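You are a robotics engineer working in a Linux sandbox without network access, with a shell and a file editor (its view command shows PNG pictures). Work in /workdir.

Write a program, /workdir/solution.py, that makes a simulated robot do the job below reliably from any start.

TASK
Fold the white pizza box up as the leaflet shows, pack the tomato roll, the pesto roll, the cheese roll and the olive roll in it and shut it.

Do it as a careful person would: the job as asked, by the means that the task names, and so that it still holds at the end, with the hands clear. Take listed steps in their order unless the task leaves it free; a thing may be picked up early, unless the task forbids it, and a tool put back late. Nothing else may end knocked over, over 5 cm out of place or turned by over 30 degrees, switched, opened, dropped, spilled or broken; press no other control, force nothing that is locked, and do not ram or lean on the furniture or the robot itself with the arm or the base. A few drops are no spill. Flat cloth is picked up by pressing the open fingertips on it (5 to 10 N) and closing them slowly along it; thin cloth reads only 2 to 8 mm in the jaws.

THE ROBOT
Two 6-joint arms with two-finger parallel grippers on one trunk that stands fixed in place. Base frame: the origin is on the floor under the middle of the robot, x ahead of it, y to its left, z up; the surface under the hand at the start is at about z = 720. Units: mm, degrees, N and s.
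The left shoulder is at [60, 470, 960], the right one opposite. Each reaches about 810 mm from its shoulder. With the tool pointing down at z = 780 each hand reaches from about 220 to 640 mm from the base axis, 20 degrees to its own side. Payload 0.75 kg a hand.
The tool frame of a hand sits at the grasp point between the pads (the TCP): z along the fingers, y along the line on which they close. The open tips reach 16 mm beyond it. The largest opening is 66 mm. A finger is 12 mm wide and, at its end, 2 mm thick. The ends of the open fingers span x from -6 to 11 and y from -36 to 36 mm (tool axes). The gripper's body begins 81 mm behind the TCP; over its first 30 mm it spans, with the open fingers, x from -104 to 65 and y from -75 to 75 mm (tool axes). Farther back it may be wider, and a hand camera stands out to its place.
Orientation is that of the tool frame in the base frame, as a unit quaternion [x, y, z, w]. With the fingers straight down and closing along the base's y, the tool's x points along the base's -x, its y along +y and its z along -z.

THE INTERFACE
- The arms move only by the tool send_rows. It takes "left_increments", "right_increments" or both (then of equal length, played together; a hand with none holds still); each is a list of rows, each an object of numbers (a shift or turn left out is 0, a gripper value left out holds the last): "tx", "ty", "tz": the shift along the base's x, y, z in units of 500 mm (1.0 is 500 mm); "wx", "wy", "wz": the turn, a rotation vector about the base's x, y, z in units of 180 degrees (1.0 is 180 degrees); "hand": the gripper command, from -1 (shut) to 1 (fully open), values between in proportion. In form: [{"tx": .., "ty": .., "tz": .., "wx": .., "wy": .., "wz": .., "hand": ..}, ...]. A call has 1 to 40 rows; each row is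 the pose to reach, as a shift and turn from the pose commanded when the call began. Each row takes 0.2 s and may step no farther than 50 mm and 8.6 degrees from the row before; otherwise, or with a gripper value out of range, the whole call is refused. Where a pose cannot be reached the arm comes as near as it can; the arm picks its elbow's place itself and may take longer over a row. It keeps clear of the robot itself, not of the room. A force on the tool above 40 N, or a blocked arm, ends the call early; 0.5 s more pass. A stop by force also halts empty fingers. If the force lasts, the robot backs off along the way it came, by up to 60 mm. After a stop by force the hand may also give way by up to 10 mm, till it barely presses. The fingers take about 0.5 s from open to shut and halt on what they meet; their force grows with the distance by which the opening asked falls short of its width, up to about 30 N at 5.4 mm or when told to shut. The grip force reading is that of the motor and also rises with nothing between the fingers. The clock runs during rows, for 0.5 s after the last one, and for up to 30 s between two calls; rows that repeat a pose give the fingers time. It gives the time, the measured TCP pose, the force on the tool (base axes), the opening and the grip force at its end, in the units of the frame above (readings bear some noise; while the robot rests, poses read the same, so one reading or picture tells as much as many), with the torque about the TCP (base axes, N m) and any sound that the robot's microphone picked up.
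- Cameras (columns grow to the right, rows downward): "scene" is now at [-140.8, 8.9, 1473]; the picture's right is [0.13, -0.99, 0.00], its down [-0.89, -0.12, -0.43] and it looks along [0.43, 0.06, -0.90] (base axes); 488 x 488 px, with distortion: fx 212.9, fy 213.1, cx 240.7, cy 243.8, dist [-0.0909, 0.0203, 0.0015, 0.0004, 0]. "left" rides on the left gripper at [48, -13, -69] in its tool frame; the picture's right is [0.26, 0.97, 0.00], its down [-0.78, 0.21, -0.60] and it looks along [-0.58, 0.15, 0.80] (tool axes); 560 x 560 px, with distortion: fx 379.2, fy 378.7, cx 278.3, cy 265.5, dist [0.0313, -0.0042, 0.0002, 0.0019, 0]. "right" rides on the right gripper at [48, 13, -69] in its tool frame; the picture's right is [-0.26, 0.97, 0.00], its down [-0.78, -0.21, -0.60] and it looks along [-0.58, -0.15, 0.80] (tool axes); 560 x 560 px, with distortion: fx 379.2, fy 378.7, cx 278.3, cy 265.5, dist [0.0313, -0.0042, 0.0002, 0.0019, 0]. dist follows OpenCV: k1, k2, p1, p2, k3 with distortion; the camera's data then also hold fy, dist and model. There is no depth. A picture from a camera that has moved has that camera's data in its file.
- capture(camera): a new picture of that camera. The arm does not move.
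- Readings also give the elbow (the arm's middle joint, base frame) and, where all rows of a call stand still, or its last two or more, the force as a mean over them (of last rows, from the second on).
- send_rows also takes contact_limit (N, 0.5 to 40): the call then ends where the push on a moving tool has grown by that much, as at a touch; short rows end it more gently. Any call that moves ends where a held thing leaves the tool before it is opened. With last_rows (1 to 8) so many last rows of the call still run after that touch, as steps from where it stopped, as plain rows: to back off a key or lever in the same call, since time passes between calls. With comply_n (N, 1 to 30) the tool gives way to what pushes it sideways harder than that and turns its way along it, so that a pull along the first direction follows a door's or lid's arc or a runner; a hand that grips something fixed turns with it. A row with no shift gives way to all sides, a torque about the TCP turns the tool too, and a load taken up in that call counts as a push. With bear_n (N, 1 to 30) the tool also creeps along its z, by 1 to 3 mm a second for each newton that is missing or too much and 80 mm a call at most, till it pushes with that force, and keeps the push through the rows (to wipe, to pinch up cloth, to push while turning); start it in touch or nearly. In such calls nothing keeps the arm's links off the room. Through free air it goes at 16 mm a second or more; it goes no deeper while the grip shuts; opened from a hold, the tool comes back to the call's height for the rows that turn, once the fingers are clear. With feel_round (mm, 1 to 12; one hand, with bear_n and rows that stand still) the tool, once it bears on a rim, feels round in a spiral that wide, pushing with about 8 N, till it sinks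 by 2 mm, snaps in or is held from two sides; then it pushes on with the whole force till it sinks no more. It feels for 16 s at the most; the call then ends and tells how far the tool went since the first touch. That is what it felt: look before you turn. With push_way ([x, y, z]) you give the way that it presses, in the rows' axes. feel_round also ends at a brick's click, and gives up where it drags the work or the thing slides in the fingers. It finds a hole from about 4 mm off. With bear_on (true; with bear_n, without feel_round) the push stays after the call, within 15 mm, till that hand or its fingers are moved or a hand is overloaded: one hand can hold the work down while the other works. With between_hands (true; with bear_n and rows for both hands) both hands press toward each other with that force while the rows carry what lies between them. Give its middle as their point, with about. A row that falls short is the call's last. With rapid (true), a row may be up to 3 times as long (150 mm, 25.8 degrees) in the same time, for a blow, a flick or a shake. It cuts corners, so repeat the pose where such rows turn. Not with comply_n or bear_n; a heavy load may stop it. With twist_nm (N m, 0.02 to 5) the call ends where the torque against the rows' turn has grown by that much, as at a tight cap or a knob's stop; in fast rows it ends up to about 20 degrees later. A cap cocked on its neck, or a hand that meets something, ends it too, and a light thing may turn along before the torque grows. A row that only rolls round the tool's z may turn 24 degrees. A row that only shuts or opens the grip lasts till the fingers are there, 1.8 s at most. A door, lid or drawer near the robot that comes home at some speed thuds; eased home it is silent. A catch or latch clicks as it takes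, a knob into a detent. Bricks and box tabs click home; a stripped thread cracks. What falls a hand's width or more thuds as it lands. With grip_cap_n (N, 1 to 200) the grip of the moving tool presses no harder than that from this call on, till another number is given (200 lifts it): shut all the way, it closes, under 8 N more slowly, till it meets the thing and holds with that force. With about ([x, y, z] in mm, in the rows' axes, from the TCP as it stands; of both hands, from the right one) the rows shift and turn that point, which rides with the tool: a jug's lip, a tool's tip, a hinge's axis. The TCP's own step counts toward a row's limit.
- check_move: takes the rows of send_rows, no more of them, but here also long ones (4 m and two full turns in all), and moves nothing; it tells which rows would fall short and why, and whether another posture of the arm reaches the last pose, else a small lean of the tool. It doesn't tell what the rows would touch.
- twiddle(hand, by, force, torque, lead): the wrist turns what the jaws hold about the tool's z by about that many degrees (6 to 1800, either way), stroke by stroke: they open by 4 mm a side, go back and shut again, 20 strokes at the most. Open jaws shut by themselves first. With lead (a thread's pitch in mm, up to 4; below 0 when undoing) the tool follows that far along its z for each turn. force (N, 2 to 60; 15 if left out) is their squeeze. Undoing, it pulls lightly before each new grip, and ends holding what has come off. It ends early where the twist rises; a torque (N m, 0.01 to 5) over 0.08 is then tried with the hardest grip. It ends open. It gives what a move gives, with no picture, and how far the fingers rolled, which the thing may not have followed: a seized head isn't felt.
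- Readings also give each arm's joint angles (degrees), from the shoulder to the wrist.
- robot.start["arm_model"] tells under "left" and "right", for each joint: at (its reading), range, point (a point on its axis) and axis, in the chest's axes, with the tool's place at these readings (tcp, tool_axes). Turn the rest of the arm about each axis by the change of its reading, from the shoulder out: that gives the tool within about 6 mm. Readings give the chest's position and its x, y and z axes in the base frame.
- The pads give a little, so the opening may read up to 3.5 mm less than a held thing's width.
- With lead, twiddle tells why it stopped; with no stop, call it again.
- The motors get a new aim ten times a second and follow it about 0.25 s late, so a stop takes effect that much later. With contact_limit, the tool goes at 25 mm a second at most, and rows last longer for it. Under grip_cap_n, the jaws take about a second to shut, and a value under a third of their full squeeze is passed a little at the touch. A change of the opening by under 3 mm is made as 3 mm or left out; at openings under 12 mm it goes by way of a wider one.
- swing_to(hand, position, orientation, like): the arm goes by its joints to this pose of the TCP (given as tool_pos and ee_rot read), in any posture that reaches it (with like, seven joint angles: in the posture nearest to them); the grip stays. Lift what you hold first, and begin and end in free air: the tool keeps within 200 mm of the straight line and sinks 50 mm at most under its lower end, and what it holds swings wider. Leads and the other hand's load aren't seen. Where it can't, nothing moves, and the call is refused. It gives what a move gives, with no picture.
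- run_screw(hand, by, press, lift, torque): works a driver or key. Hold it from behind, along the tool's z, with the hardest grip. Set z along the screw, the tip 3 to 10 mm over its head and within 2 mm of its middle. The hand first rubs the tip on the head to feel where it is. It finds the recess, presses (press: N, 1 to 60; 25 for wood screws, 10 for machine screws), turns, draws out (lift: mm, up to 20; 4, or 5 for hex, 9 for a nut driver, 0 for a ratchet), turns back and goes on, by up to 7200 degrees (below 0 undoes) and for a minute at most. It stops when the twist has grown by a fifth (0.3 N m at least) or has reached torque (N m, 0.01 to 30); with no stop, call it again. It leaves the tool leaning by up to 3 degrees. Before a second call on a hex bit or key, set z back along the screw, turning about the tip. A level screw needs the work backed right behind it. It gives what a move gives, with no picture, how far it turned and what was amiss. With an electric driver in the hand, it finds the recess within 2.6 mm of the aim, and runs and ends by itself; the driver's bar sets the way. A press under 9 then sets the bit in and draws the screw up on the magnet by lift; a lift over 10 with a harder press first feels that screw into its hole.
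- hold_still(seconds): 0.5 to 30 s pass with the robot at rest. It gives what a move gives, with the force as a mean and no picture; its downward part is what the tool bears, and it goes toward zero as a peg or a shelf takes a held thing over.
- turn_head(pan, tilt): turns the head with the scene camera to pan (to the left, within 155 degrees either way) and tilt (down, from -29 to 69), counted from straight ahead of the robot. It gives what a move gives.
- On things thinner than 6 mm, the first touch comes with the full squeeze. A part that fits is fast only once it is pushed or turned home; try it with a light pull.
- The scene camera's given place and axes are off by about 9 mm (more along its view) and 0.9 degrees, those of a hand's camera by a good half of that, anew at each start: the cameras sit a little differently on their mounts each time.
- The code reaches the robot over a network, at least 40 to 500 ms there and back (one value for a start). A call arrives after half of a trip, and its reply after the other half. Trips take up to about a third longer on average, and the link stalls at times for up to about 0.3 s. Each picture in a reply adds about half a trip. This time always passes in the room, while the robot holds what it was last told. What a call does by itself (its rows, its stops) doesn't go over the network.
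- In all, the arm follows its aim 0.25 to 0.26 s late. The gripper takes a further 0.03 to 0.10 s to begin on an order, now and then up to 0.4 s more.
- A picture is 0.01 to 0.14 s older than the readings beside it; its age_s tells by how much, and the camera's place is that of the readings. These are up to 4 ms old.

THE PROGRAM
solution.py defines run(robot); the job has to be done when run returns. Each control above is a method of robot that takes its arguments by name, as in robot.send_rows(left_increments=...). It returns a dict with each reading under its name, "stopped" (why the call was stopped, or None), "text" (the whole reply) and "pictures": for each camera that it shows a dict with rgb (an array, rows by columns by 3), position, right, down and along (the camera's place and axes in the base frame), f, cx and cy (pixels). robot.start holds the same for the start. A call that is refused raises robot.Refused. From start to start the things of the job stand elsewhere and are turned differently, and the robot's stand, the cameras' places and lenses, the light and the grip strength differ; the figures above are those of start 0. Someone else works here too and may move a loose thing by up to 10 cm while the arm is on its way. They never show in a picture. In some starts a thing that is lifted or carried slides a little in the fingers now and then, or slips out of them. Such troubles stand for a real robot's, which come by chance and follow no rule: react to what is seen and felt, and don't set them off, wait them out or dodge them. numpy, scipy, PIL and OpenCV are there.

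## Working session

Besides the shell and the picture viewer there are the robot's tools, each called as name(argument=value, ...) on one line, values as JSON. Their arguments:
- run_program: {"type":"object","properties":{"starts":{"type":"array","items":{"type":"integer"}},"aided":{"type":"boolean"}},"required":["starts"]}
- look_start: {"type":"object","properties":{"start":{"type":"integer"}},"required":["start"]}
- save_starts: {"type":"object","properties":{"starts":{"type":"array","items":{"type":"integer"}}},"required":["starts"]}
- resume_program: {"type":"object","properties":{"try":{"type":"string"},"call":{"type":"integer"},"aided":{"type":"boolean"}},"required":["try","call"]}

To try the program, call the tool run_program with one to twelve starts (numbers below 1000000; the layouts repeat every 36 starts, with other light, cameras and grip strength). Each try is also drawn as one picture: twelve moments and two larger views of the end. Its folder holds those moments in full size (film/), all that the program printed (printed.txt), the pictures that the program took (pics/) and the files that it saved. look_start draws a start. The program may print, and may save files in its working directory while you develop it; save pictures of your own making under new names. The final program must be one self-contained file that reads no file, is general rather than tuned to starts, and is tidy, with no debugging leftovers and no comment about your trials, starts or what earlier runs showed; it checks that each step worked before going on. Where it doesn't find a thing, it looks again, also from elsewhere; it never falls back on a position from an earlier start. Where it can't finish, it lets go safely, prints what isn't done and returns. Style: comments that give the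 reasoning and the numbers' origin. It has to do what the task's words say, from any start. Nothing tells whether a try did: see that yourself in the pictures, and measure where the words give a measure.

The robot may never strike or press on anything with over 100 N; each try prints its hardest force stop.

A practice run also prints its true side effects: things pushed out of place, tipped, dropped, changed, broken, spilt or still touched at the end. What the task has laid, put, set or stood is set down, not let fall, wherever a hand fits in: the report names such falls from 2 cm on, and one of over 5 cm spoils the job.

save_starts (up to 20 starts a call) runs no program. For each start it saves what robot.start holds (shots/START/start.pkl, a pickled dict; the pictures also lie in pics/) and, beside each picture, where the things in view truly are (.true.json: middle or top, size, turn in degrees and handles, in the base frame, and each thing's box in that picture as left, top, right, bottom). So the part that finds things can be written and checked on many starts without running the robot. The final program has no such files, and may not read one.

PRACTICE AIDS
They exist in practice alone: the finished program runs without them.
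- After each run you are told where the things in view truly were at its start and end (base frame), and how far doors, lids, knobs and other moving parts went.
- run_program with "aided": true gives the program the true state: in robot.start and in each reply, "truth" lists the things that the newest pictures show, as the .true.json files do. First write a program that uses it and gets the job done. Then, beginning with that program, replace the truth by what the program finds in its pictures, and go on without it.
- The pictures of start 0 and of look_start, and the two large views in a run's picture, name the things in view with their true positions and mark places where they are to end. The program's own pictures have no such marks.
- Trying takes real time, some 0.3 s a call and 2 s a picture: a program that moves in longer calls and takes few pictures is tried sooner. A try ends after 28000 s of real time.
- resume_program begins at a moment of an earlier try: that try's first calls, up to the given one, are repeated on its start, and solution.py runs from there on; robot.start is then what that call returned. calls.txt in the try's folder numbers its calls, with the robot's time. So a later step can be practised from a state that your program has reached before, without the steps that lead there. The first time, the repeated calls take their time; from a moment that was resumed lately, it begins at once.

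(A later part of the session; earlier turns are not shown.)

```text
truly, at the start (base frame, mm): white pizza box middle [455.0, 323.0, 721.0], turned 21.0 degrees; tomato roll middle [405.0, -11.0, 742.0], turned 38.0 degrees; white pizza box inside top [454.0, 325.0, 723.0], turned 21.0 degrees; pesto roll middle [334.0, -67.0, 742.0], turned 118.0 degrees; cheese roll middle [464.0, -86.0, 742.0], turned -162.0 degrees; olive roll middle [394.0, -142.0, 742.0], turned -82.0 degrees; serving board middle [399.0, -76.0, 726.0], turned 38.0 degrees; white pizza box back wall middle [412.0, 435.0, 721.0], turned to -0.0 degrees (shut 90.0, open 0.0); white pizza box left side middle [338.0, 279.0, 721.0], turned to 0.0 degrees (shut 90.0, open 0.0); white pizza box left front ear middle [381.0, 167.0, 721.0], turned to -0.0 degrees (shut 90.0, open 0.0); white pizza box right side middle [571.0, 367.0, 721.0], turned to 0.0 degrees (shut 90.0, open 0.0); white pizza box front wall middle [497.0, 211.0, 721.0], turned to -0.0 degrees (shut 90.0, open 0.0); white pizza box left back ear middle [296.0, 390.0, 721.0], turned to 0.0 degrees (shut 90.0, open 0.0); white pizza box wall top middle [507.0, 184.0, 721.0], turned to -0.0 degrees (shut 90.0, open 0.0); white pizza box right back ear middle [529.0, 479.0, 721.0], turned to 0.0 degrees (shut 90.0, open 0.0); white pizza box right front ear middle [614.0, 255.0, 721.0], turned to -0.0 degrees (shut 90.0, open 0.0)
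truly, at the end (base frame, mm): white pizza box middle [425.0, 223.0, 722.0], turned 0.0 degrees; tomato roll middle [401.0, -235.0, 742.0], turned 37.0 degrees; white pizza box inside top [425.0, 225.0, 723.0], turned 0.0 degrees; pesto roll middle [329.0, -289.0, 742.0], turned 117.0 degrees; olive roll middle [387.0, -366.0, 742.0], turned -83.0 degrees; white pizza box wall top middle [424.0, 75.0, 721.0], turned to -0.0 degrees (shut 90.0, open 0.0); white pizza box front wall middle [424.0, 103.0, 721.0], turned to -0.0 degrees (shut 90.0, open 0.0); white pizza box inner wall middle [424.0, 46.0, 721.0], turned to 0.1 degrees (shut 90.0, open 0.0); white pizza box right front ear middle [531.0, 104.0, 747.0], turned to -11.3 degrees (shut 90.0, open 0.0); white pizza box left front ear middle [301.0, 104.0, 729.0], turned to 0.0 degrees (shut 90.0, open 0.0); white pizza box right side middle [525.0, 223.0, 747.0], turned to 86.1 degrees (shut 90.0, open 0.0); white pizza box left side middle [301.0, 224.0, 729.0], turned to 17.2 degrees (shut 90.0, open 0.0); white pizza box left back ear middle [302.0, 343.0, 729.0], turned to 0.2 degrees (shut 90.0, open 0.0); white pizza box back wall middle [425.0, 343.0, 722.0], turned to -0.0 degrees (shut 90.0, open 0.0); white pizza box right back ear middle [531.0, 342.0, 747.0], turned to -11.5 degrees (shut 90.0, open 0.0); white pizza box left lid wing middle [311.0, 461.0, 722.0], turned to 0.2 degrees (shut 90.0, open 0.0)
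truly, parts that move: white pizza box back wall turns from 90 (shut) to 0 (open) degrees: -0 at the start, -0.2 to -0 on the way, -0 at the end; white pizza box left side turns from 90 (shut) to 0 (open) degrees: 0 at the start, 0 to 38.8 on the way, 17.2 at the end; white pizza box left front ear turns from 90 (shut) to 0 (open) degrees: -0 at the start, -0 to 0.1 on the way, 0 at the end; white pizza box right side turns from 90 (shut) to 0 (open) degrees: 0 at the start, 0 to 146.7 on the way, 86.1 at the end; white pizza box front wall turns from 90 (shut) to 0 (open) degrees: -0 at the start, -0 to 0.1 on the way, -0 at the end; white pizza box left back ear turns from 90 (shut) to 0 (open) degrees: 0 at the start, 0 to 0.2 on the way, 0.2 at the end; white pizza box wall top turns from 90 (shut) to 0 (open) degrees: -0 at the start, -0 to -0 on the way, -0 at the end; white pizza box right back ear turns from 90 (shut) to 0 (open) degrees: 0 at the start, -25.7 to 0 on the way, -11.5 at the end

FAILED 382 GiveUp('the near side does not stay folded') ['raise_sides:1517', 'fold:1360']

start 3047: the program ran to its end; ended at 1208 s after 581 calls; force stops 2, the hardest at 52 N; side effects: none; picture: runs/124_start3047/film.png
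truly, at the start (base frame, mm): white pizza box middle [414.0, 229.0, 721.0], turned 32.0 degrees; tomato roll middle [415.0, -228.0, 742.0], turned -124.0 degrees; white pizza box inside top [413.0, 231.0, 723.0], turned 32.0 degrees; pesto roll middle [466.0, -154.0, 742.0], turned -44.0 degrees; cheese roll middle [336.0, -174.0, 742.0], turned 36.0 degrees; olive roll middle [386.0, -100.0, 742.0], turned 116.0 degrees; white pizza box left side middle [309.0, 163.0, 721.0], turned to 0.0 degrees (shut 90.0, open 0.0); white pizza box front wall middle [478.0, 128.0, 721.0], turned to -0.0 degrees (shut 90.0, open 0.0); white pizza box left front ear middle [372.0, 62.0, 721.0], turned to -0.0 degrees (shut 90.0, open 0.0); white pizza box back wall middle [351.0, 331.0, 721.0], turned to -0.0 degrees (shut 90.0, open 0.0); white pizza box left back ear middle [246.0, 265.0, 721.0], turned to 0.0 degrees (shut 90.0, open 0.0); white pizza box wall top middle [493.0, 103.0, 721.0], turned to -0.0 degrees (shut 90.0, open 0.0); white pizza box inner wall middle [508.0, 79.0, 721.0], turned to -0.0 degrees (shut 90.0, open 0.0); white pizza box right side middle [520.0, 295.0, 721.0], turned to 0.0 degrees (shut 90.0, open 0.0); serving board middle [401.0, -164.0, 726.0], turned -124.0 degrees; white pizza box right front ear middle [583.0, 193.0, 721.0], turned to -0.0 degrees (shut 90.0, open 0.0)
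truly, at the end (base frame, mm): white pizza box middle [421.0, 112.0, 721.0], turned -1.0 degrees; white pizza box back wall middle [423.0, 207.0, 747.0], turned to 87.6 degrees (shut 90.0, open 0.0); serving board middle [405.0, -165.0, 726.0], turned -124.0 degrees; white pizza box lid middle [421.0, 119.0, 769.0], turned to 94.5 degrees (shut 90.0, open 0.0); white pizza box left lid wing middle [326.0, 118.0, 749.0], turned to 88.0 degrees (shut 90.0, open 0.0); white pizza box left side middle [322.0, 114.0, 747.0], turned to 89.6 degrees (shut 90.0, open 0.0)
truly, parts that move: white pizza box left side turns from 90 (shut) to 0 (open) degrees: 0 at the start, 0 to 145.7 on the way, 89.6 at the end; white pizza box front wall turns from 90 (shut) to 0 (open) degrees: -0 at the start, -2.5 to 90.8 on the way, 89.4 at the end; white pizza box left front ear turns from 90 (shut) to 0 (open) degrees: -0 at the start, -22.5 to 153.7 on the way, 89.6 at the end; white pizza box back wall turns from 90 (shut) to 0 (open) degrees: -0 at the start, -0.8 to 90.6 on the way, 87.6 at the end; white pizza box left back ear turns from 90 (shut) to 0 (open) degrees: 0 at the start, -22.9 to 155.4 on the way, 89.5 at the end; white pizza box wall top turns from 90 (shut) to 0 (open) degrees: -0 at the start, -0.1 to 97.3 on the way, 87.8 at the end; white pizza box inner wall turns from 90 (shut) to 0 (open) degrees: -0 at the start, -0 to 103.2 on the way, 91.4 at the end; white pizza box right side turns from 90 (shut) to 0 (open) degrees: 0 at the start, 0 to 147.4 on the way, 89.8 at the end
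END

start 3049: the program ran to its end; ended at 1319 s after 581 calls; force stops 2, the hardest at 47 N; side effects: none; picture: runs/124_start3049/film.png
truly, at the start (base frame, mm): white pizza box middle [400.0, 237.0, 721.0], turned 20.0 degrees; tomato roll middle [508.0, -46.0, 742.0], turned 10.0 degrees; white pizza box inside top [399.0, 238.0, 723.0], turned 20.0 degrees; pesto roll middle [419.0, -62.0, 742.0], turned 90.0 degrees; cheese roll middle [525.0, -140.0, 742.0], turned 170.0 degrees; olive roll middle [437.0, -156.0, 742.0], turned -110.0 degrees; white pizza box left side middle [283.0, 194.0, 721.0], turned to 0.0 degrees (shut 90.0, open 0.0); white pizza box back wall middle [358.0, 349.0, 721.0], turned to -0.0 degrees (shut 90.0, open 0.0); white pizza box front wall middle [441.0, 124.0, 721.0], turned to -0.0 degrees (shut 90.0, open 0.0); white pizza box left back ear middle [242.0, 306.0, 721.0], turned to 0.0 degrees (shut 90.0, open 0.0); white pizza box left front ear middle [324.0, 81.0, 721.0], turned to -0.0 degrees (shut 90.0, open 0.0); serving board middle [472.0, -101.0, 726.0], turned 10.0 degrees; white pizza box wall top middle [451.0, 97.0, 721.0], turned to -0.0 degrees (shut 90.0, open 0.0); white pizza box right side middle [517.0, 280.0, 721.0], turned to 0.0 degrees (shut 90.0, open 0.0); white pizza box inner wall middle [461.0, 71.0, 721.0], turned to -0.0 degrees (shut 90.0, open 0.0); white pizza box right back ear middle [475.0, 392.0, 721.0], turned to 0.0 degrees (shut 90.0, open 0.0)
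truly, at the end (base frame, mm): white pizza box left back ear middle [350.0, 236.0, 747.0], turned to 89.5 degrees (shut 90.0, open 0.0); white pizza box back wall middle [421.0, 240.0, 747.0], turned to 87.6 degrees (shut 90.0, open 0.0); white pizza box lid middle [420.0, 152.0, 769.0], turned to 94.5 degrees (shut 90.0, open 0.0); white pizza box left lid wing middle [325.0, 150.0, 749.0], turned to 88.0 degrees (shut 90.0, open 0.0); white pizza box left side middle [321.0, 145.0, 747.0], turned to 89.6 degrees (shut 90.0, open 0.0)
truly, parts that move: white pizza box left side turns from 90 (shut) to 0 (open) degrees: 0 at the start, 0 to 143.5 on the way, 89.6 at the end; white pizza box back wall turns from 90 (shut) to 0 (open) degrees: -0 at the start, -0.8 to 90.5 on the way, 87.6 at the end; white pizza box front wall turns from 90 (shut) to 0 (open) degrees: -0 at the start, -1.3 to 90.7 on the way, 89.5 at the end; white pizza box left back ear turns from 90 (shut) to 0 (open) degrees: 0 at the start, -16.8 to 155.2 on the way, 89.5 at the end; white pizza box left front ear turns from 90 (shut) to 0 (open) degrees: -0 at the start, -16.5 to 153.9 on the way, 89.6 at the end; white pizza box wall top turns from 90 (shut) to 0 (open) degrees: -0 at the start, -0.1 to 97.1 on the way, 85.4 at the end; white pizza box right side turns from 90 (shut) to 0 (open) degrees: 0 at the start, 0 to 147.9 on the way, 89.6 at the end; white pizza box inner wall turns from 90 (shut) to 0 (open) degrees: -0 at the start, -0 to 109.1 on the way, 93.8 at the end
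END

start 3051: the program ran to its end; ended at 1255 s after 636 calls; force stops 2, the hardest at 43 N; side effects: none; picture: runs/124_start3051/film.png
truly, at the start (base frame, mm): white pizza box middle [410.0, 193.0, 721.0], turned -12.0 degrees; tomato roll middle [335.0, -80.0, 742.0], turned 93.0 degrees; white pizza box inside top [410.0, 195.0, 723.0], turned -12.0 degrees; pesto roll middle [339.0, -169.0, 742.0], turned 173.0 degrees; cheese roll middle [431.0, -75.0, 742.0], turned -107.0 degrees; olive roll middle [435.0, -165.0, 742.0], turned -27.0 degrees; white pizza box left front ear middle [263.0, 101.0, 721.0], turned to -0.0 degrees (shut 90.0, open 0.0); white pizza box left side middle [288.0, 218.0, 721.0], turned to 0.0 degrees (shut 90.0, open 0.0); white pizza box front wall middle [385.0, 76.0, 721.0], turned to -0.0 degrees (shut 90.0, open 0.0); white pizza box wall top middle [380.0, 47.0, 721.0], turned to -0.0 degrees (shut 90.0, open 0.0); white pizza box inner wall middle [374.0, 20.0, 721.0], turned to -0.0 degrees (shut 90.0, open 0.0); serving board middle [385.0, -122.0, 726.0], turned 93.0 degrees; white pizza box left back ear middle [312.0, 335.0, 721.0], turned to 0.0 degrees (shut 90.0, open 0.0); white pizza box back wall middle [434.0, 310.0, 721.0], turned to -0.0 degrees (shut 90.0, open 0.0); white pizza box right front ear middle [507.0, 50.0, 721.0], turned to -0.0 degrees (shut 90.0, open 0.0); white pizza box right side middle [532.0, 168.0, 721.0], turned to 0.0 degrees (shut 90.0, open 0.0)
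truly, at the end (base frame, mm): white pizza box middle [422.0, 116.0, 721.0], turned -1.0 degrees; white pizza box back wall middle [423.0, 211.0, 747.0], turned to 87.6 degrees (shut 90.0, open 0.0); white pizza box lid middle [422.0, 123.0, 769.0], turned to 94.5 degrees (shut 90.0, open 0.0); white pizza box left lid wing middle [327.0, 121.0, 749.0], turned to 88.0 degrees (shut 90.0, open 0.0)
truly, parts that move: white pizza box left front ear turns from 90 (shut) to 0 (open) degrees: -0 at the start, -27.8 to 151.3 on the way, 89.6 at the end; white pizza box left side turns from 90 (shut) to 0 (open) degrees: 0 at the start, 0 to 147.7 on the way, 89.6 at the end; white pizza box front wall turns from 90 (shut) to 0 (open) degrees: -0 at the start, -1.9 to 90.5 on the way, 89.4 at the end; white pizza box wall top turns from 90 (shut) to 0 (open) degrees: -0 at the start, -0.1 to 97.8 on the way, 88.1 at the end; white pizza box inner wall turns from 90 (shut) to 0 (open) degrees: -0 at the start, -0 to 109.6 on the way, 91.1 at the end; white pizza box left back ear turns from 90 (shut) to 0 (open) degrees: 0 at the start, -27.8 to 155 on the way, 89.5 at the end; white pizza box back wall turns from 90 (shut) to 0 (open) degrees: -0 at the start, -0.8 to 90.5 on the way, 87.6 at the end; white pizza box right front ear turns from 90 (shut) to 0 (open) degrees: -0 at the start, -51.5 to 153.2 on the way, 89.6 at the end
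END

start 3052: the program ran to its end; ended at 1230 s after 656 calls; force stops 1, the hardest at 48 N; side effects: none; picture: runs/124_start3052/film.png
truly, at the start (base frame, mm): white pizza box middle [398.0, 267.0, 721.0], turned 23.0 degrees; tomato roll middle [419.0, -70.0, 742.0], turned 50.0 degrees; white pizza box inside top [397.0, 269.0, 723.0], turned 23.0 degrees; pesto roll middle [361.0, -139.0, 742.0], turned 130.0 degrees; cheese roll middle [493.0, -132.0, 742.0], turned -150.0 degrees; olive roll middle [435.0, -201.0, 742.0], turned -70.0 degrees; serving board middle [427.0, -135.0, 726.0], turned 50.0 degrees; white pizza box front wall middle [444.0, 157.0, 721.0], turned to -0.0 degrees (shut 90.0, open 0.0); white pizza box left front ear middle [330.0, 108.0, 721.0], turned to -0.0 degrees (shut 90.0, open 0.0); white pizza box left side middle [283.0, 219.0, 721.0], turned to 0.0 degrees (shut 90.0, open 0.0); white pizza box wall top middle [455.0, 130.0, 721.0], turned to -0.0 degrees (shut 90.0, open 0.0); white pizza box inner wall middle [467.0, 104.0, 721.0], turned to -0.0 degrees (shut 90.0, open 0.0); white pizza box right front ear middle [559.0, 205.0, 721.0], turned to -0.0 degrees (shut 90.0, open 0.0); white pizza box right side middle [512.0, 316.0, 721.0], turned to 0.0 degrees (shut 90.0, open 0.0); white pizza box back wall middle [351.0, 378.0, 721.0], turned to -0.0 degrees (shut 90.0, open 0.0); white pizza box left back ear middle [236.0, 329.0, 721.0], turned to 0.0 degrees (shut 90.0, open 0.0)
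truly, at the end (base frame, mm): white pizza box middle [416.0, 141.0, 721.0], turned -2.0 degrees; white pizza box back wall middle [420.0, 236.0, 747.0], turned to 87.6 degrees (shut 90.0, open 0.0); white pizza box lid middle [416.0, 148.0, 770.0], turned to 94.2 degrees (shut 90.0, open 0.0); white pizza box left lid wing middle [321.0, 149.0, 749.0], turned to 88.0 degrees (shut 90.0, open 0.0); white pizza box left side middle [317.0, 145.0, 747.0], turned to 89.6 degrees (shut 90.0, open 0.0)
truly, parts that move: white pizza box front wall turns from 90 (shut) to 0 (open) degrees: -0 at the start, -1.7 to 91 on the way, 89.4 at the end; white pizza box left front ear turns from 90 (shut) to 0 (open) degrees: -0 at the start, -21.7 to 155.5 on the way, 89.6 at the end; white pizza box left side turns from 90 (shut) to 0 (open) degrees: 0 at the start, 0 to 145.5 on the way, 89.6 at the end; white pizza box wall top turns from 90 (shut) to 0 (open) degrees: -0 at the start, -0.1 to 97.5 on the way, 87.6 at the end; white pizza box inner wall turns from 90 (shut) to 0 (open) degrees: -0 at the start, -0 to 109.5 on the way, 91.6 at the end; white pizza box right front ear turns from 90 (shut) to 0 (open) degrees: -0 at the start, -19.7 to 150.8 on the way, 89.6 at the end; white pizza box right side turns from 90 (shut) to 0 (open) degrees: 0 at the start, 0 to 144.7 on the way, 89.6 at the end; white pizza box back wall turns from 90 (shut) to 0 (open) degrees: -0 at the start, -0.8 to 90.5 on the way, 87.6 at the end
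END

start 3053: the program ran to its end; ended at 1378 s after 661 calls; force stops 1, the hardest at 46 N; side effects: none; picture: runs/124_start3053/film.png
truly, at the start (base frame, mm): white pizza box middle [485.0, 336.0, 721.0], turned -21.0 degrees; tomato roll middle [574.0, -86.0, 742.0], turned -32.0 degrees; white pizza box inside top [486.0, 337.0, 723.0], turned -21.0 degrees; pesto roll middle [498.0, -38.0, 742.0], turned 48.0 degrees; cheese roll middle [524.0, -167.0, 742.0], turned 128.0 degrees; olive roll middle [447.0, -120.0, 742.0], turned -152.0 degrees; white pizza box left front ear middle [326.0, 269.0, 721.0], turned to -0.0 degrees (shut 90.0, open 0.0); white pizza box wall top middle [431.0, 197.0, 721.0], turned to -0.0 degrees (shut 90.0, open 0.0); white pizza box inner wall middle [421.0, 171.0, 721.0], turned to -0.0 degrees (shut 90.0, open 0.0); white pizza box front wall middle [442.0, 224.0, 721.0], turned to -0.0 degrees (shut 90.0, open 0.0); white pizza box left side middle [369.0, 381.0, 721.0], turned to 0.0 degrees (shut 90.0, open 0.0); white pizza box right front ear middle [558.0, 179.0, 721.0], turned to -0.0 degrees (shut 90.0, open 0.0); serving board middle [511.0, -103.0, 726.0], turned -32.0 degrees; white pizza box right side middle [601.0, 290.0, 721.0], turned to 0.0 degrees (shut 90.0, open 0.0); white pizza box left back ear middle [412.0, 492.0, 721.0], turned to 0.0 degrees (shut 90.0, open 0.0); white pizza box back wall middle [528.0, 447.0, 721.0], turned to -0.0 degrees (shut 90.0, open 0.0)
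truly, at the end (base frame, mm): white pizza box middle [419.0, 168.0, 721.0], turned -1.0 degrees; white pizza box back wall middle [420.0, 263.0, 747.0], turned to 87.6 degrees (shut 90.0, open 0.0); white pizza box lid middle [419.0, 175.0, 769.0], turned to 94.5 degrees (shut 90.0, open 0.0); white pizza box left lid wing middle [324.0, 174.0, 749.0], turned to 88.0 degrees (shut 90.0, open 0.0); white pizza box left side middle [320.0, 169.0, 747.0], turned to 89.6 degrees (shut 90.0, open 0.0); white pizza box right lid wing middle [514.0, 172.0, 749.0], turned to 88.0 degrees (shut 90.0, open 0.0); white pizza box right side middle [518.0, 167.0, 747.0], turned to 89.6 degrees (shut 90.0, open 0.0)
truly, parts that move: white pizza box left front ear turns from 90 (shut) to 0 (open) degrees: -0 at the start, -14.7 to 156.2 on the way, 89.6 at the end; white pizza box wall top turns from 90 (shut) to 0 (open) degrees: -0 at the start, -0.1 to 95 on the way, 82.4 at the end; white pizza box inner wall turns from 90 (shut) to 0 (open) degrees: -0 at the start, -0 to 108.7 on the way, 96.7 at the end; white pizza box front wall turns from 90 (shut) to 0 (open) degrees: -0 at the start, -2.3 to 91.2 on the way, 89.5 at the end; white pizza box left side turns from 90 (shut) to 0 (open) degrees: 0 at the start, -0.1 to 143 on the way, 89.6 at the end; white pizza box right front ear turns from 90 (shut) to 0 (open) degrees: -0 at the start, -27.8 to 151.3 on the way, 89.6 at the end; white pizza box right side turns from 90 (shut) to 0 (open) degrees: 0 at the start, 0 to 148 on the way, 89.6 at the end; white pizza box left back ear turns from 90 (shut) to 0 (open) degrees: 0 at the start, -15 to 158.4 on the way, 89.5 at the end
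END

start 3055: the program ran to its end; ended at 1389 s after 642 calls; force stops 1, the hardest at 49 N; side effects: none; picture: runs/124_start3055/film.png
truly, at the start (base frame, mm): white pizza box middle [459.0, 252.0, 721.0], turned -14.0 degrees; tomato roll middle [436.0, -236.0, 742.0], turned -136.0 degrees; white pizza box inside top [460.0, 254.0, 723.0], turned -14.0 degrees; pesto roll middle [500.0, -173.0, 742.0], turned -56.0 degrees; cheese roll middle [369.0, -167.0, 742.0], turned 24.0 degrees; olive roll middle [434.0, -104.0, 742.0], turned 104.0 degrees; serving board middle [435.0, -170.0, 726.0], turned -136.0 degrees; white pizza box left front ear middle [309.0, 167.0, 721.0], turned to -0.0 degrees (shut 90.0, open 0.0); white pizza box wall top middle [422.0, 108.0, 721.0], turned to -0.0 degrees (shut 90.0, open 0.0); white pizza box inner wall middle [415.0, 81.0, 721.0], turned to -0.0 degrees (shut 90.0, open 0.0); white pizza box front wall middle [430.0, 136.0, 721.0], turned to -0.0 degrees (shut 90.0, open 0.0); white pizza box left side middle [339.0, 283.0, 721.0], turned to 0.0 degrees (shut 90.0, open 0.0); white pizza box right front ear middle [550.0, 105.0, 721.0], turned to -0.0 degrees (shut 90.0, open 0.0); white pizza box right side middle [580.0, 221.0, 721.0], turned to 0.0 degrees (shut 90.0, open 0.0); white pizza box left back ear middle [369.0, 398.0, 721.0], turned to 0.0 degrees (shut 90.0, open 0.0); white pizza box back wall middle [489.0, 368.0, 721.0], turned to -0.0 degrees (shut 90.0, open 0.0)
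truly, at the end (base frame, mm): white pizza box middle [429.0, 112.0, 721.0], turned 0.0 degrees; white pizza box back wall middle [428.0, 208.0, 747.0], turned to 87.6 degrees (shut 90.0, open 0.0); serving board middle [444.0, -178.0, 726.0], turned -137.0 degrees; white pizza box lid middle [429.0, 120.0, 769.0], turned to 94.5 degrees (shut 90.0, open 0.0); white pizza box left lid wing middle [333.0, 116.0, 749.0], turned to 88.0 degrees (shut 90.0, open 0.0)
truly, parts that move: white pizza box left front ear turns from 90 (shut) to 0 (open) degrees: -0 at the start, -21.7 to 154.4 on the way, 89.6 at the end; white pizza box wall top turns from 90 (shut) to 0 (open) degrees: -0 at the start, -0.1 to 97.7 on the way, 86.8 at the end; white pizza box inner wall turns from 90 (shut) to 0 (open) degrees: -0 at the start, -0 to 109.6 on the way, 92.3 at the end; white pizza box front wall turns from 90 (shut) to 0 (open) degrees: -0 at the start, -3.8 to 90.5 on the way, 89.4 at the end; white pizza box left side turns from 90 (shut) to 0 (open) degrees: 0 at the start, 0 to 145.4 on the way, 89.6 at the end; white pizza box right front ear turns from 90 (shut) to 0 (open) degrees: -0 at the start, -56.5 to 154.4 on the way, 89.6 at the end; white pizza box right side turns from 90 (shut) to 0 (open) degrees: 0 at the start, 0 to 155.6 on the way, 90 at the end; white pizza box left back ear turns from 90 (shut) to 0 (open) degrees: 0 at the start, -22.1 to 154.3 on the way, 89.5 at the end
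END

start 3056: the program ran to its end; ended at 1485 s after 644 calls; force stops 1, the hardest at 48 N; side effects: none; picture: runs/124_start3056/film.png
truly, at the start (base frame, mm): white pizza box middle [468.0, 300.0, 721.0], turned -4.0 degrees; tomato roll middle [451.0, -114.0, 742.0], turned -58.0 degrees; white pizza box inside top [468.0, 302.0, 723.0], turned -4.0 degrees; pesto roll middle [404.0, -38.0, 742.0], turned 22.0 degrees; cheese roll middle [370.0, -165.0, 742.0], turned 102.0 degrees; olive roll middle [322.0, -88.0, 742.0], turned -178.0 degrees; serving board middle [387.0, -101.0, 726.0], turned -58.0 degrees; white pizza box front wall middle [460.0, 180.0, 721.0], turned to -0.0 degrees (shut 90.0, open 0.0); white pizza box left side middle [343.0, 308.0, 721.0], turned to 0.0 degrees (shut 90.0, open 0.0); white pizza box wall top middle [458.0, 152.0, 721.0], turned to -0.0 degrees (shut 90.0, open 0.0); white pizza box left front ear middle [336.0, 188.0, 721.0], turned to -0.0 degrees (shut 90.0, open 0.0); white pizza box inner wall middle [456.0, 123.0, 721.0], turned to -0.0 degrees (shut 90.0, open 0.0); white pizza box back wall middle [475.0, 420.0, 721.0], turned to -0.0 degrees (shut 90.0, open 0.0); white pizza box right side middle [592.0, 292.0, 721.0], turned to 0.0 degrees (shut 90.0, open 0.0); white pizza box left back ear middle [351.0, 427.0, 721.0], turned to 0.0 degrees (shut 90.0, open 0.0); white pizza box right front ear middle [584.0, 172.0, 721.0], turned to -0.0 degrees (shut 90.0, open 0.0)
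truly, at the end (base frame, mm): white pizza box middle [417.0, 168.0, 721.0], turned 0.0 degrees; white pizza box back wall middle [416.0, 263.0, 747.0], turned to 87.6 degrees (shut 90.0, open 0.0); white pizza box lid middle [417.0, 175.0, 769.0], turned to 94.5 degrees (shut 90.0, open 0.0); white pizza box left lid wing middle [322.0, 171.0, 749.0], turned to 88.0 degrees (shut 90.0, open 0.0); white pizza box left side middle [318.0, 167.0, 747.0], turned to 89.6 degrees (shut 90.0, open 0.0); white pizza box right lid wing middle [512.0, 173.0, 749.0], turned to 88.0 degrees (shut 90.0, open 0.0)
truly, parts that move: white pizza box front wall turns from 90 (shut) to 0 (open) degrees: -0 at the start, -1.7 to 90.7 on the way, 89.4 at the end; white pizza box left side turns from 90 (shut) to 0 (open) degrees: 0 at the start, 0 to 147.8 on the way, 89.6 at the end; white pizza box wall top turns from 90 (shut) to 0 (open) degrees: -0 at the start, -0.2 to 97.3 on the way, 88.8 at the end; white pizza box left front ear turns from 90 (shut) to 0 (open) degrees: -0 at the start, -27.8 to 151.8 on the way, 89.6 at the end; white pizza box inner wall turns from 90 (shut) to 0 (open) degrees: -0 at the start, -0 to 109 on the way, 90.4 at the end; white pizza box back wall turns from 90 (shut) to 0 (open) degrees: -0 at the start, -1.1 to 90.5 on the way, 87.6 at the end; white pizza box right side turns from 90 (shut) to 0 (open) degrees: 0 at the start, 0 to 149.1 on the way, 89.6 at the end; white pizza box left back ear turns from 90 (shut) to 0 (open) degrees: 0 at the start, -27.8 to 155.3 on the way, 89.5 at the end
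END

start 3058: the program ran to its end; ended at 1385 s after 649 calls; force stops 1, the hardest at 40 N; side effects: none; picture: runs/124_start3058/film.png
truly, at the start (base frame, mm): white pizza box middle [529.0, 293.0, 721.0], turned 11.0 degrees; tomato roll middle [447.0, -93.0, 742.0], turned 135.0 degrees; white pizza box inside top [529.0, 294.0, 723.0], turned 11.0 degrees; pesto roll middle [511.0, -157.0, 742.0], turned -145.0 degrees; cheese roll middle [516.0, -26.0, 742.0], turned -65.0 degrees; olive roll middle [579.0, -90.0, 742.0], turned 15.0 degrees; white pizza box left side middle [407.0, 268.0, 721.0], turned to 0.0 degrees (shut 90.0, open 0.0); white pizza box left back ear middle [384.0, 385.0, 721.0], turned to 0.0 degrees (shut 90.0, open 0.0); white pizza box left front ear middle [431.0, 150.0, 721.0], turned to -0.0 degrees (shut 90.0, open 0.0); white pizza box back wall middle [506.0, 410.0, 721.0], turned to -0.0 degrees (shut 90.0, open 0.0); white pizza box front wall middle [553.0, 175.0, 721.0], turned to -0.0 degrees (shut 90.0, open 0.0); white pizza box wall top middle [559.0, 147.0, 721.0], turned to -0.0 degrees (shut 90.0, open 0.0); serving board middle [513.0, -91.0, 726.0], turned 135.0 degrees; white pizza box inner wall middle [565.0, 119.0, 721.0], turned to -0.0 degrees (shut 90.0, open 0.0); white pizza box right side middle [652.0, 317.0, 721.0], turned to 0.0 degrees (shut 90.0, open 0.0); white pizza box left lid wing middle [370.0, 503.0, 721.0], turned to 0.0 degrees (shut 90.0, open 0.0)
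truly, at the end (base frame, mm): white pizza box middle [436.0, 185.0, 721.0], turned 0.0 degrees; white pizza box back wall middle [436.0, 280.0, 747.0], turned to 87.6 degrees (shut 90.0, open 0.0); white pizza box lid middle [436.0, 192.0, 769.0], turned to 94.5 degrees (shut 90.0, open 0.0); white pizza box left lid wing middle [340.0, 190.0, 749.0], turned to 88.0 degrees (shut 90.0, open 0.0); white pizza box left side middle [336.0, 185.0, 747.0], turned to 89.6 degrees (shut 90.0, open 0.0); white pizza box right lid wing middle [531.0, 189.0, 749.0], turned to 88.0 degrees (shut 90.0, open 0.0); white pizza box right side middle [535.0, 185.0, 747.0], turned to 89.6 degrees (shut 90.0, open 0.0)
truly, parts that move: white pizza box left side turns from 90 (shut) to 0 (open) degrees: 0 at the start, 0 to 148.1 on the way, 89.6 at the end; white pizza box left back ear turns from 90 (shut) to 0 (open) degrees: 0 at the start, -28.6 to 157.8 on the way, 89.5 at the end; white pizza box left front ear turns from 90 (shut) to 0 (open) degrees: -0 at the start, -28.1 to 150.8 on the way, 89.6 at the end; white pizza box back wall turns from 90 (shut) to 0 (open) degrees: -0 at the start, -0.9 to 90.5 on the way, 87.6 at the end; white pizza box front wall turns from 90 (shut) to 0 (open) degrees: -0 at the start, -1.5 to 90.5 on the way, 89.5 at the end; white pizza box wall top turns from 90 (shut) to 0 (open) degrees: -0 at the start, -0.2 to 97.9 on the way, 84.6 at the end; white pizza box inner wall turns from 90 (shut) to 0 (open) degrees: -0 at the start, -0.1 to 109.8 on the way, 94.6 at the end; white pizza box right side turns from 90 (shut) to 0 (open) degrees: 0 at the start, 0 to 148 on the way, 89.6 at the end
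END
```

```bash
cd /workdir && bash dev/stat 124 2>&1 | head -40; wc runs/124_start3046/log.txt; cut -c1-260 runs/124_start3046/log.txt | head -70
```

```text
3041:  FS18 FS88 FFE-15 NS14 e e e e IW8 IW13 R LF16 ll WG87 WG89 LF78 m m m m C L93 BW88 
3043:  FS14 FS91 FFE-21 NS12 e e e e IW5 IW14 R LF15 ll WG87 WG88 LF78 m m m m C L92 BW88 
3044:  FS7 FS18 FS89 FFE-18 NS10 e e e e IW8 IW14 R LF16 ll WG87 WG90 LF78 m m m m C L93 BW87 
3046:  FS16 FS87 FFE-12 NS64 
3047:  FS15 FS86 FFE-18 NS15 e e e e IW6 IW14 R LF17 ll WG87 WG90 LF79 m m m m C L93 BW87 
3049:  FS14 FS88 FFE-15 NS12 e e e e IW6 IW14 R LF18 ll WG87 WG90 LF76 m m m m C L86 BW96 
3051:  FS14 FS91 FFE-24 NS3 NS8 NS17 e e e e IW9 IW15 R LF6 LF18 ll WG87 WG90 LF79 m m m m C L95 BW88 
3052:  FS4 FS14 FS86 FFE-9 NS5 NS15 e e e e IW5 IW13 R LF3 LF16 ll WG88 WG91 LF76 m m m m m C L94 BW88 
3053:  FS2 FS12 FS89 FFE-13 NS2 NS4 NS16 e e e e IW5 IW12 R LF16 ll WG87 WG91 LF77 m m m m C L93 BW88 
3055:  FS4 FS17 FS92 FFE-30 NS16 e e e e IW8 IW15 R LF3 LF16 ll WG88 WG87 LF80 m m m m C L93 BW86 
3056:  FS3 FS15 FS89 FFE-15 NS7 NS17 e e e e IW5 IW13 R LF5 LF17 ll WG87 WG90 LF79 m m m m C L94 BW90 
3058:  FS7 FS19 FS88 FFE-15 NS13 e e e e IW8 IW14 R LF3 LF15 ll WG86 WG87 LF76 m m m m C L93 BW86 
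   8  283 1931 runs/124_start3046/log.txt
 survey_box survey_board 20cal [ 0.   0.3 -0.2 -3.8  1.4 -2.5] [453.7 333.2  20.8];  ! 28 ['move_to', 'travel'] stopped in row 3 (right hand): the force on the tool passed  []
 37cal [ 1.2  0.5 -0.4 -2.  -1.6  2.2] [453.2 328.1  21.3]; edge 234.0;
== get_ready ck39 t76 
 41board [402. -74.  38.] ; 43board [403. -72.  38.] ; drag_board(F27) 57board [ 399. -299.   38.] ;
== make_room ck58 t111 
 60lookl [453 331  21]; drag_box(F16) 71lookl [397 236  17]; drag_box(F22) 82lookl [390 228  16]; nip(F33 max0) 98lookl [385 229  16] FS16/nan; sweep(F28 max0) 121lookl [382 230  17] FS87/nan FFE-12/nan FBE-12/nan; carry_by_side(F26) 133lookl [445 226   0];  !
 nip(F36 max0) 149lookl [445 226   0] NS64/nan; carry_by_side(F30) 159lookl [425 231   0]; sweep(F27 max0) 182lookl [423 231   0] NS64/nan NFE-9/nan NBE-7/nan; 186lookl [424 230   0]; sweep(F27 max0) 202lookl [423 231   0] NS64/nan NFE-6/nan NBE-17/nan; 206loo
FAILED 382 GiveUp('the near side does not stay folded') ['raise_sides:1517', 'fold:1360'] 
```

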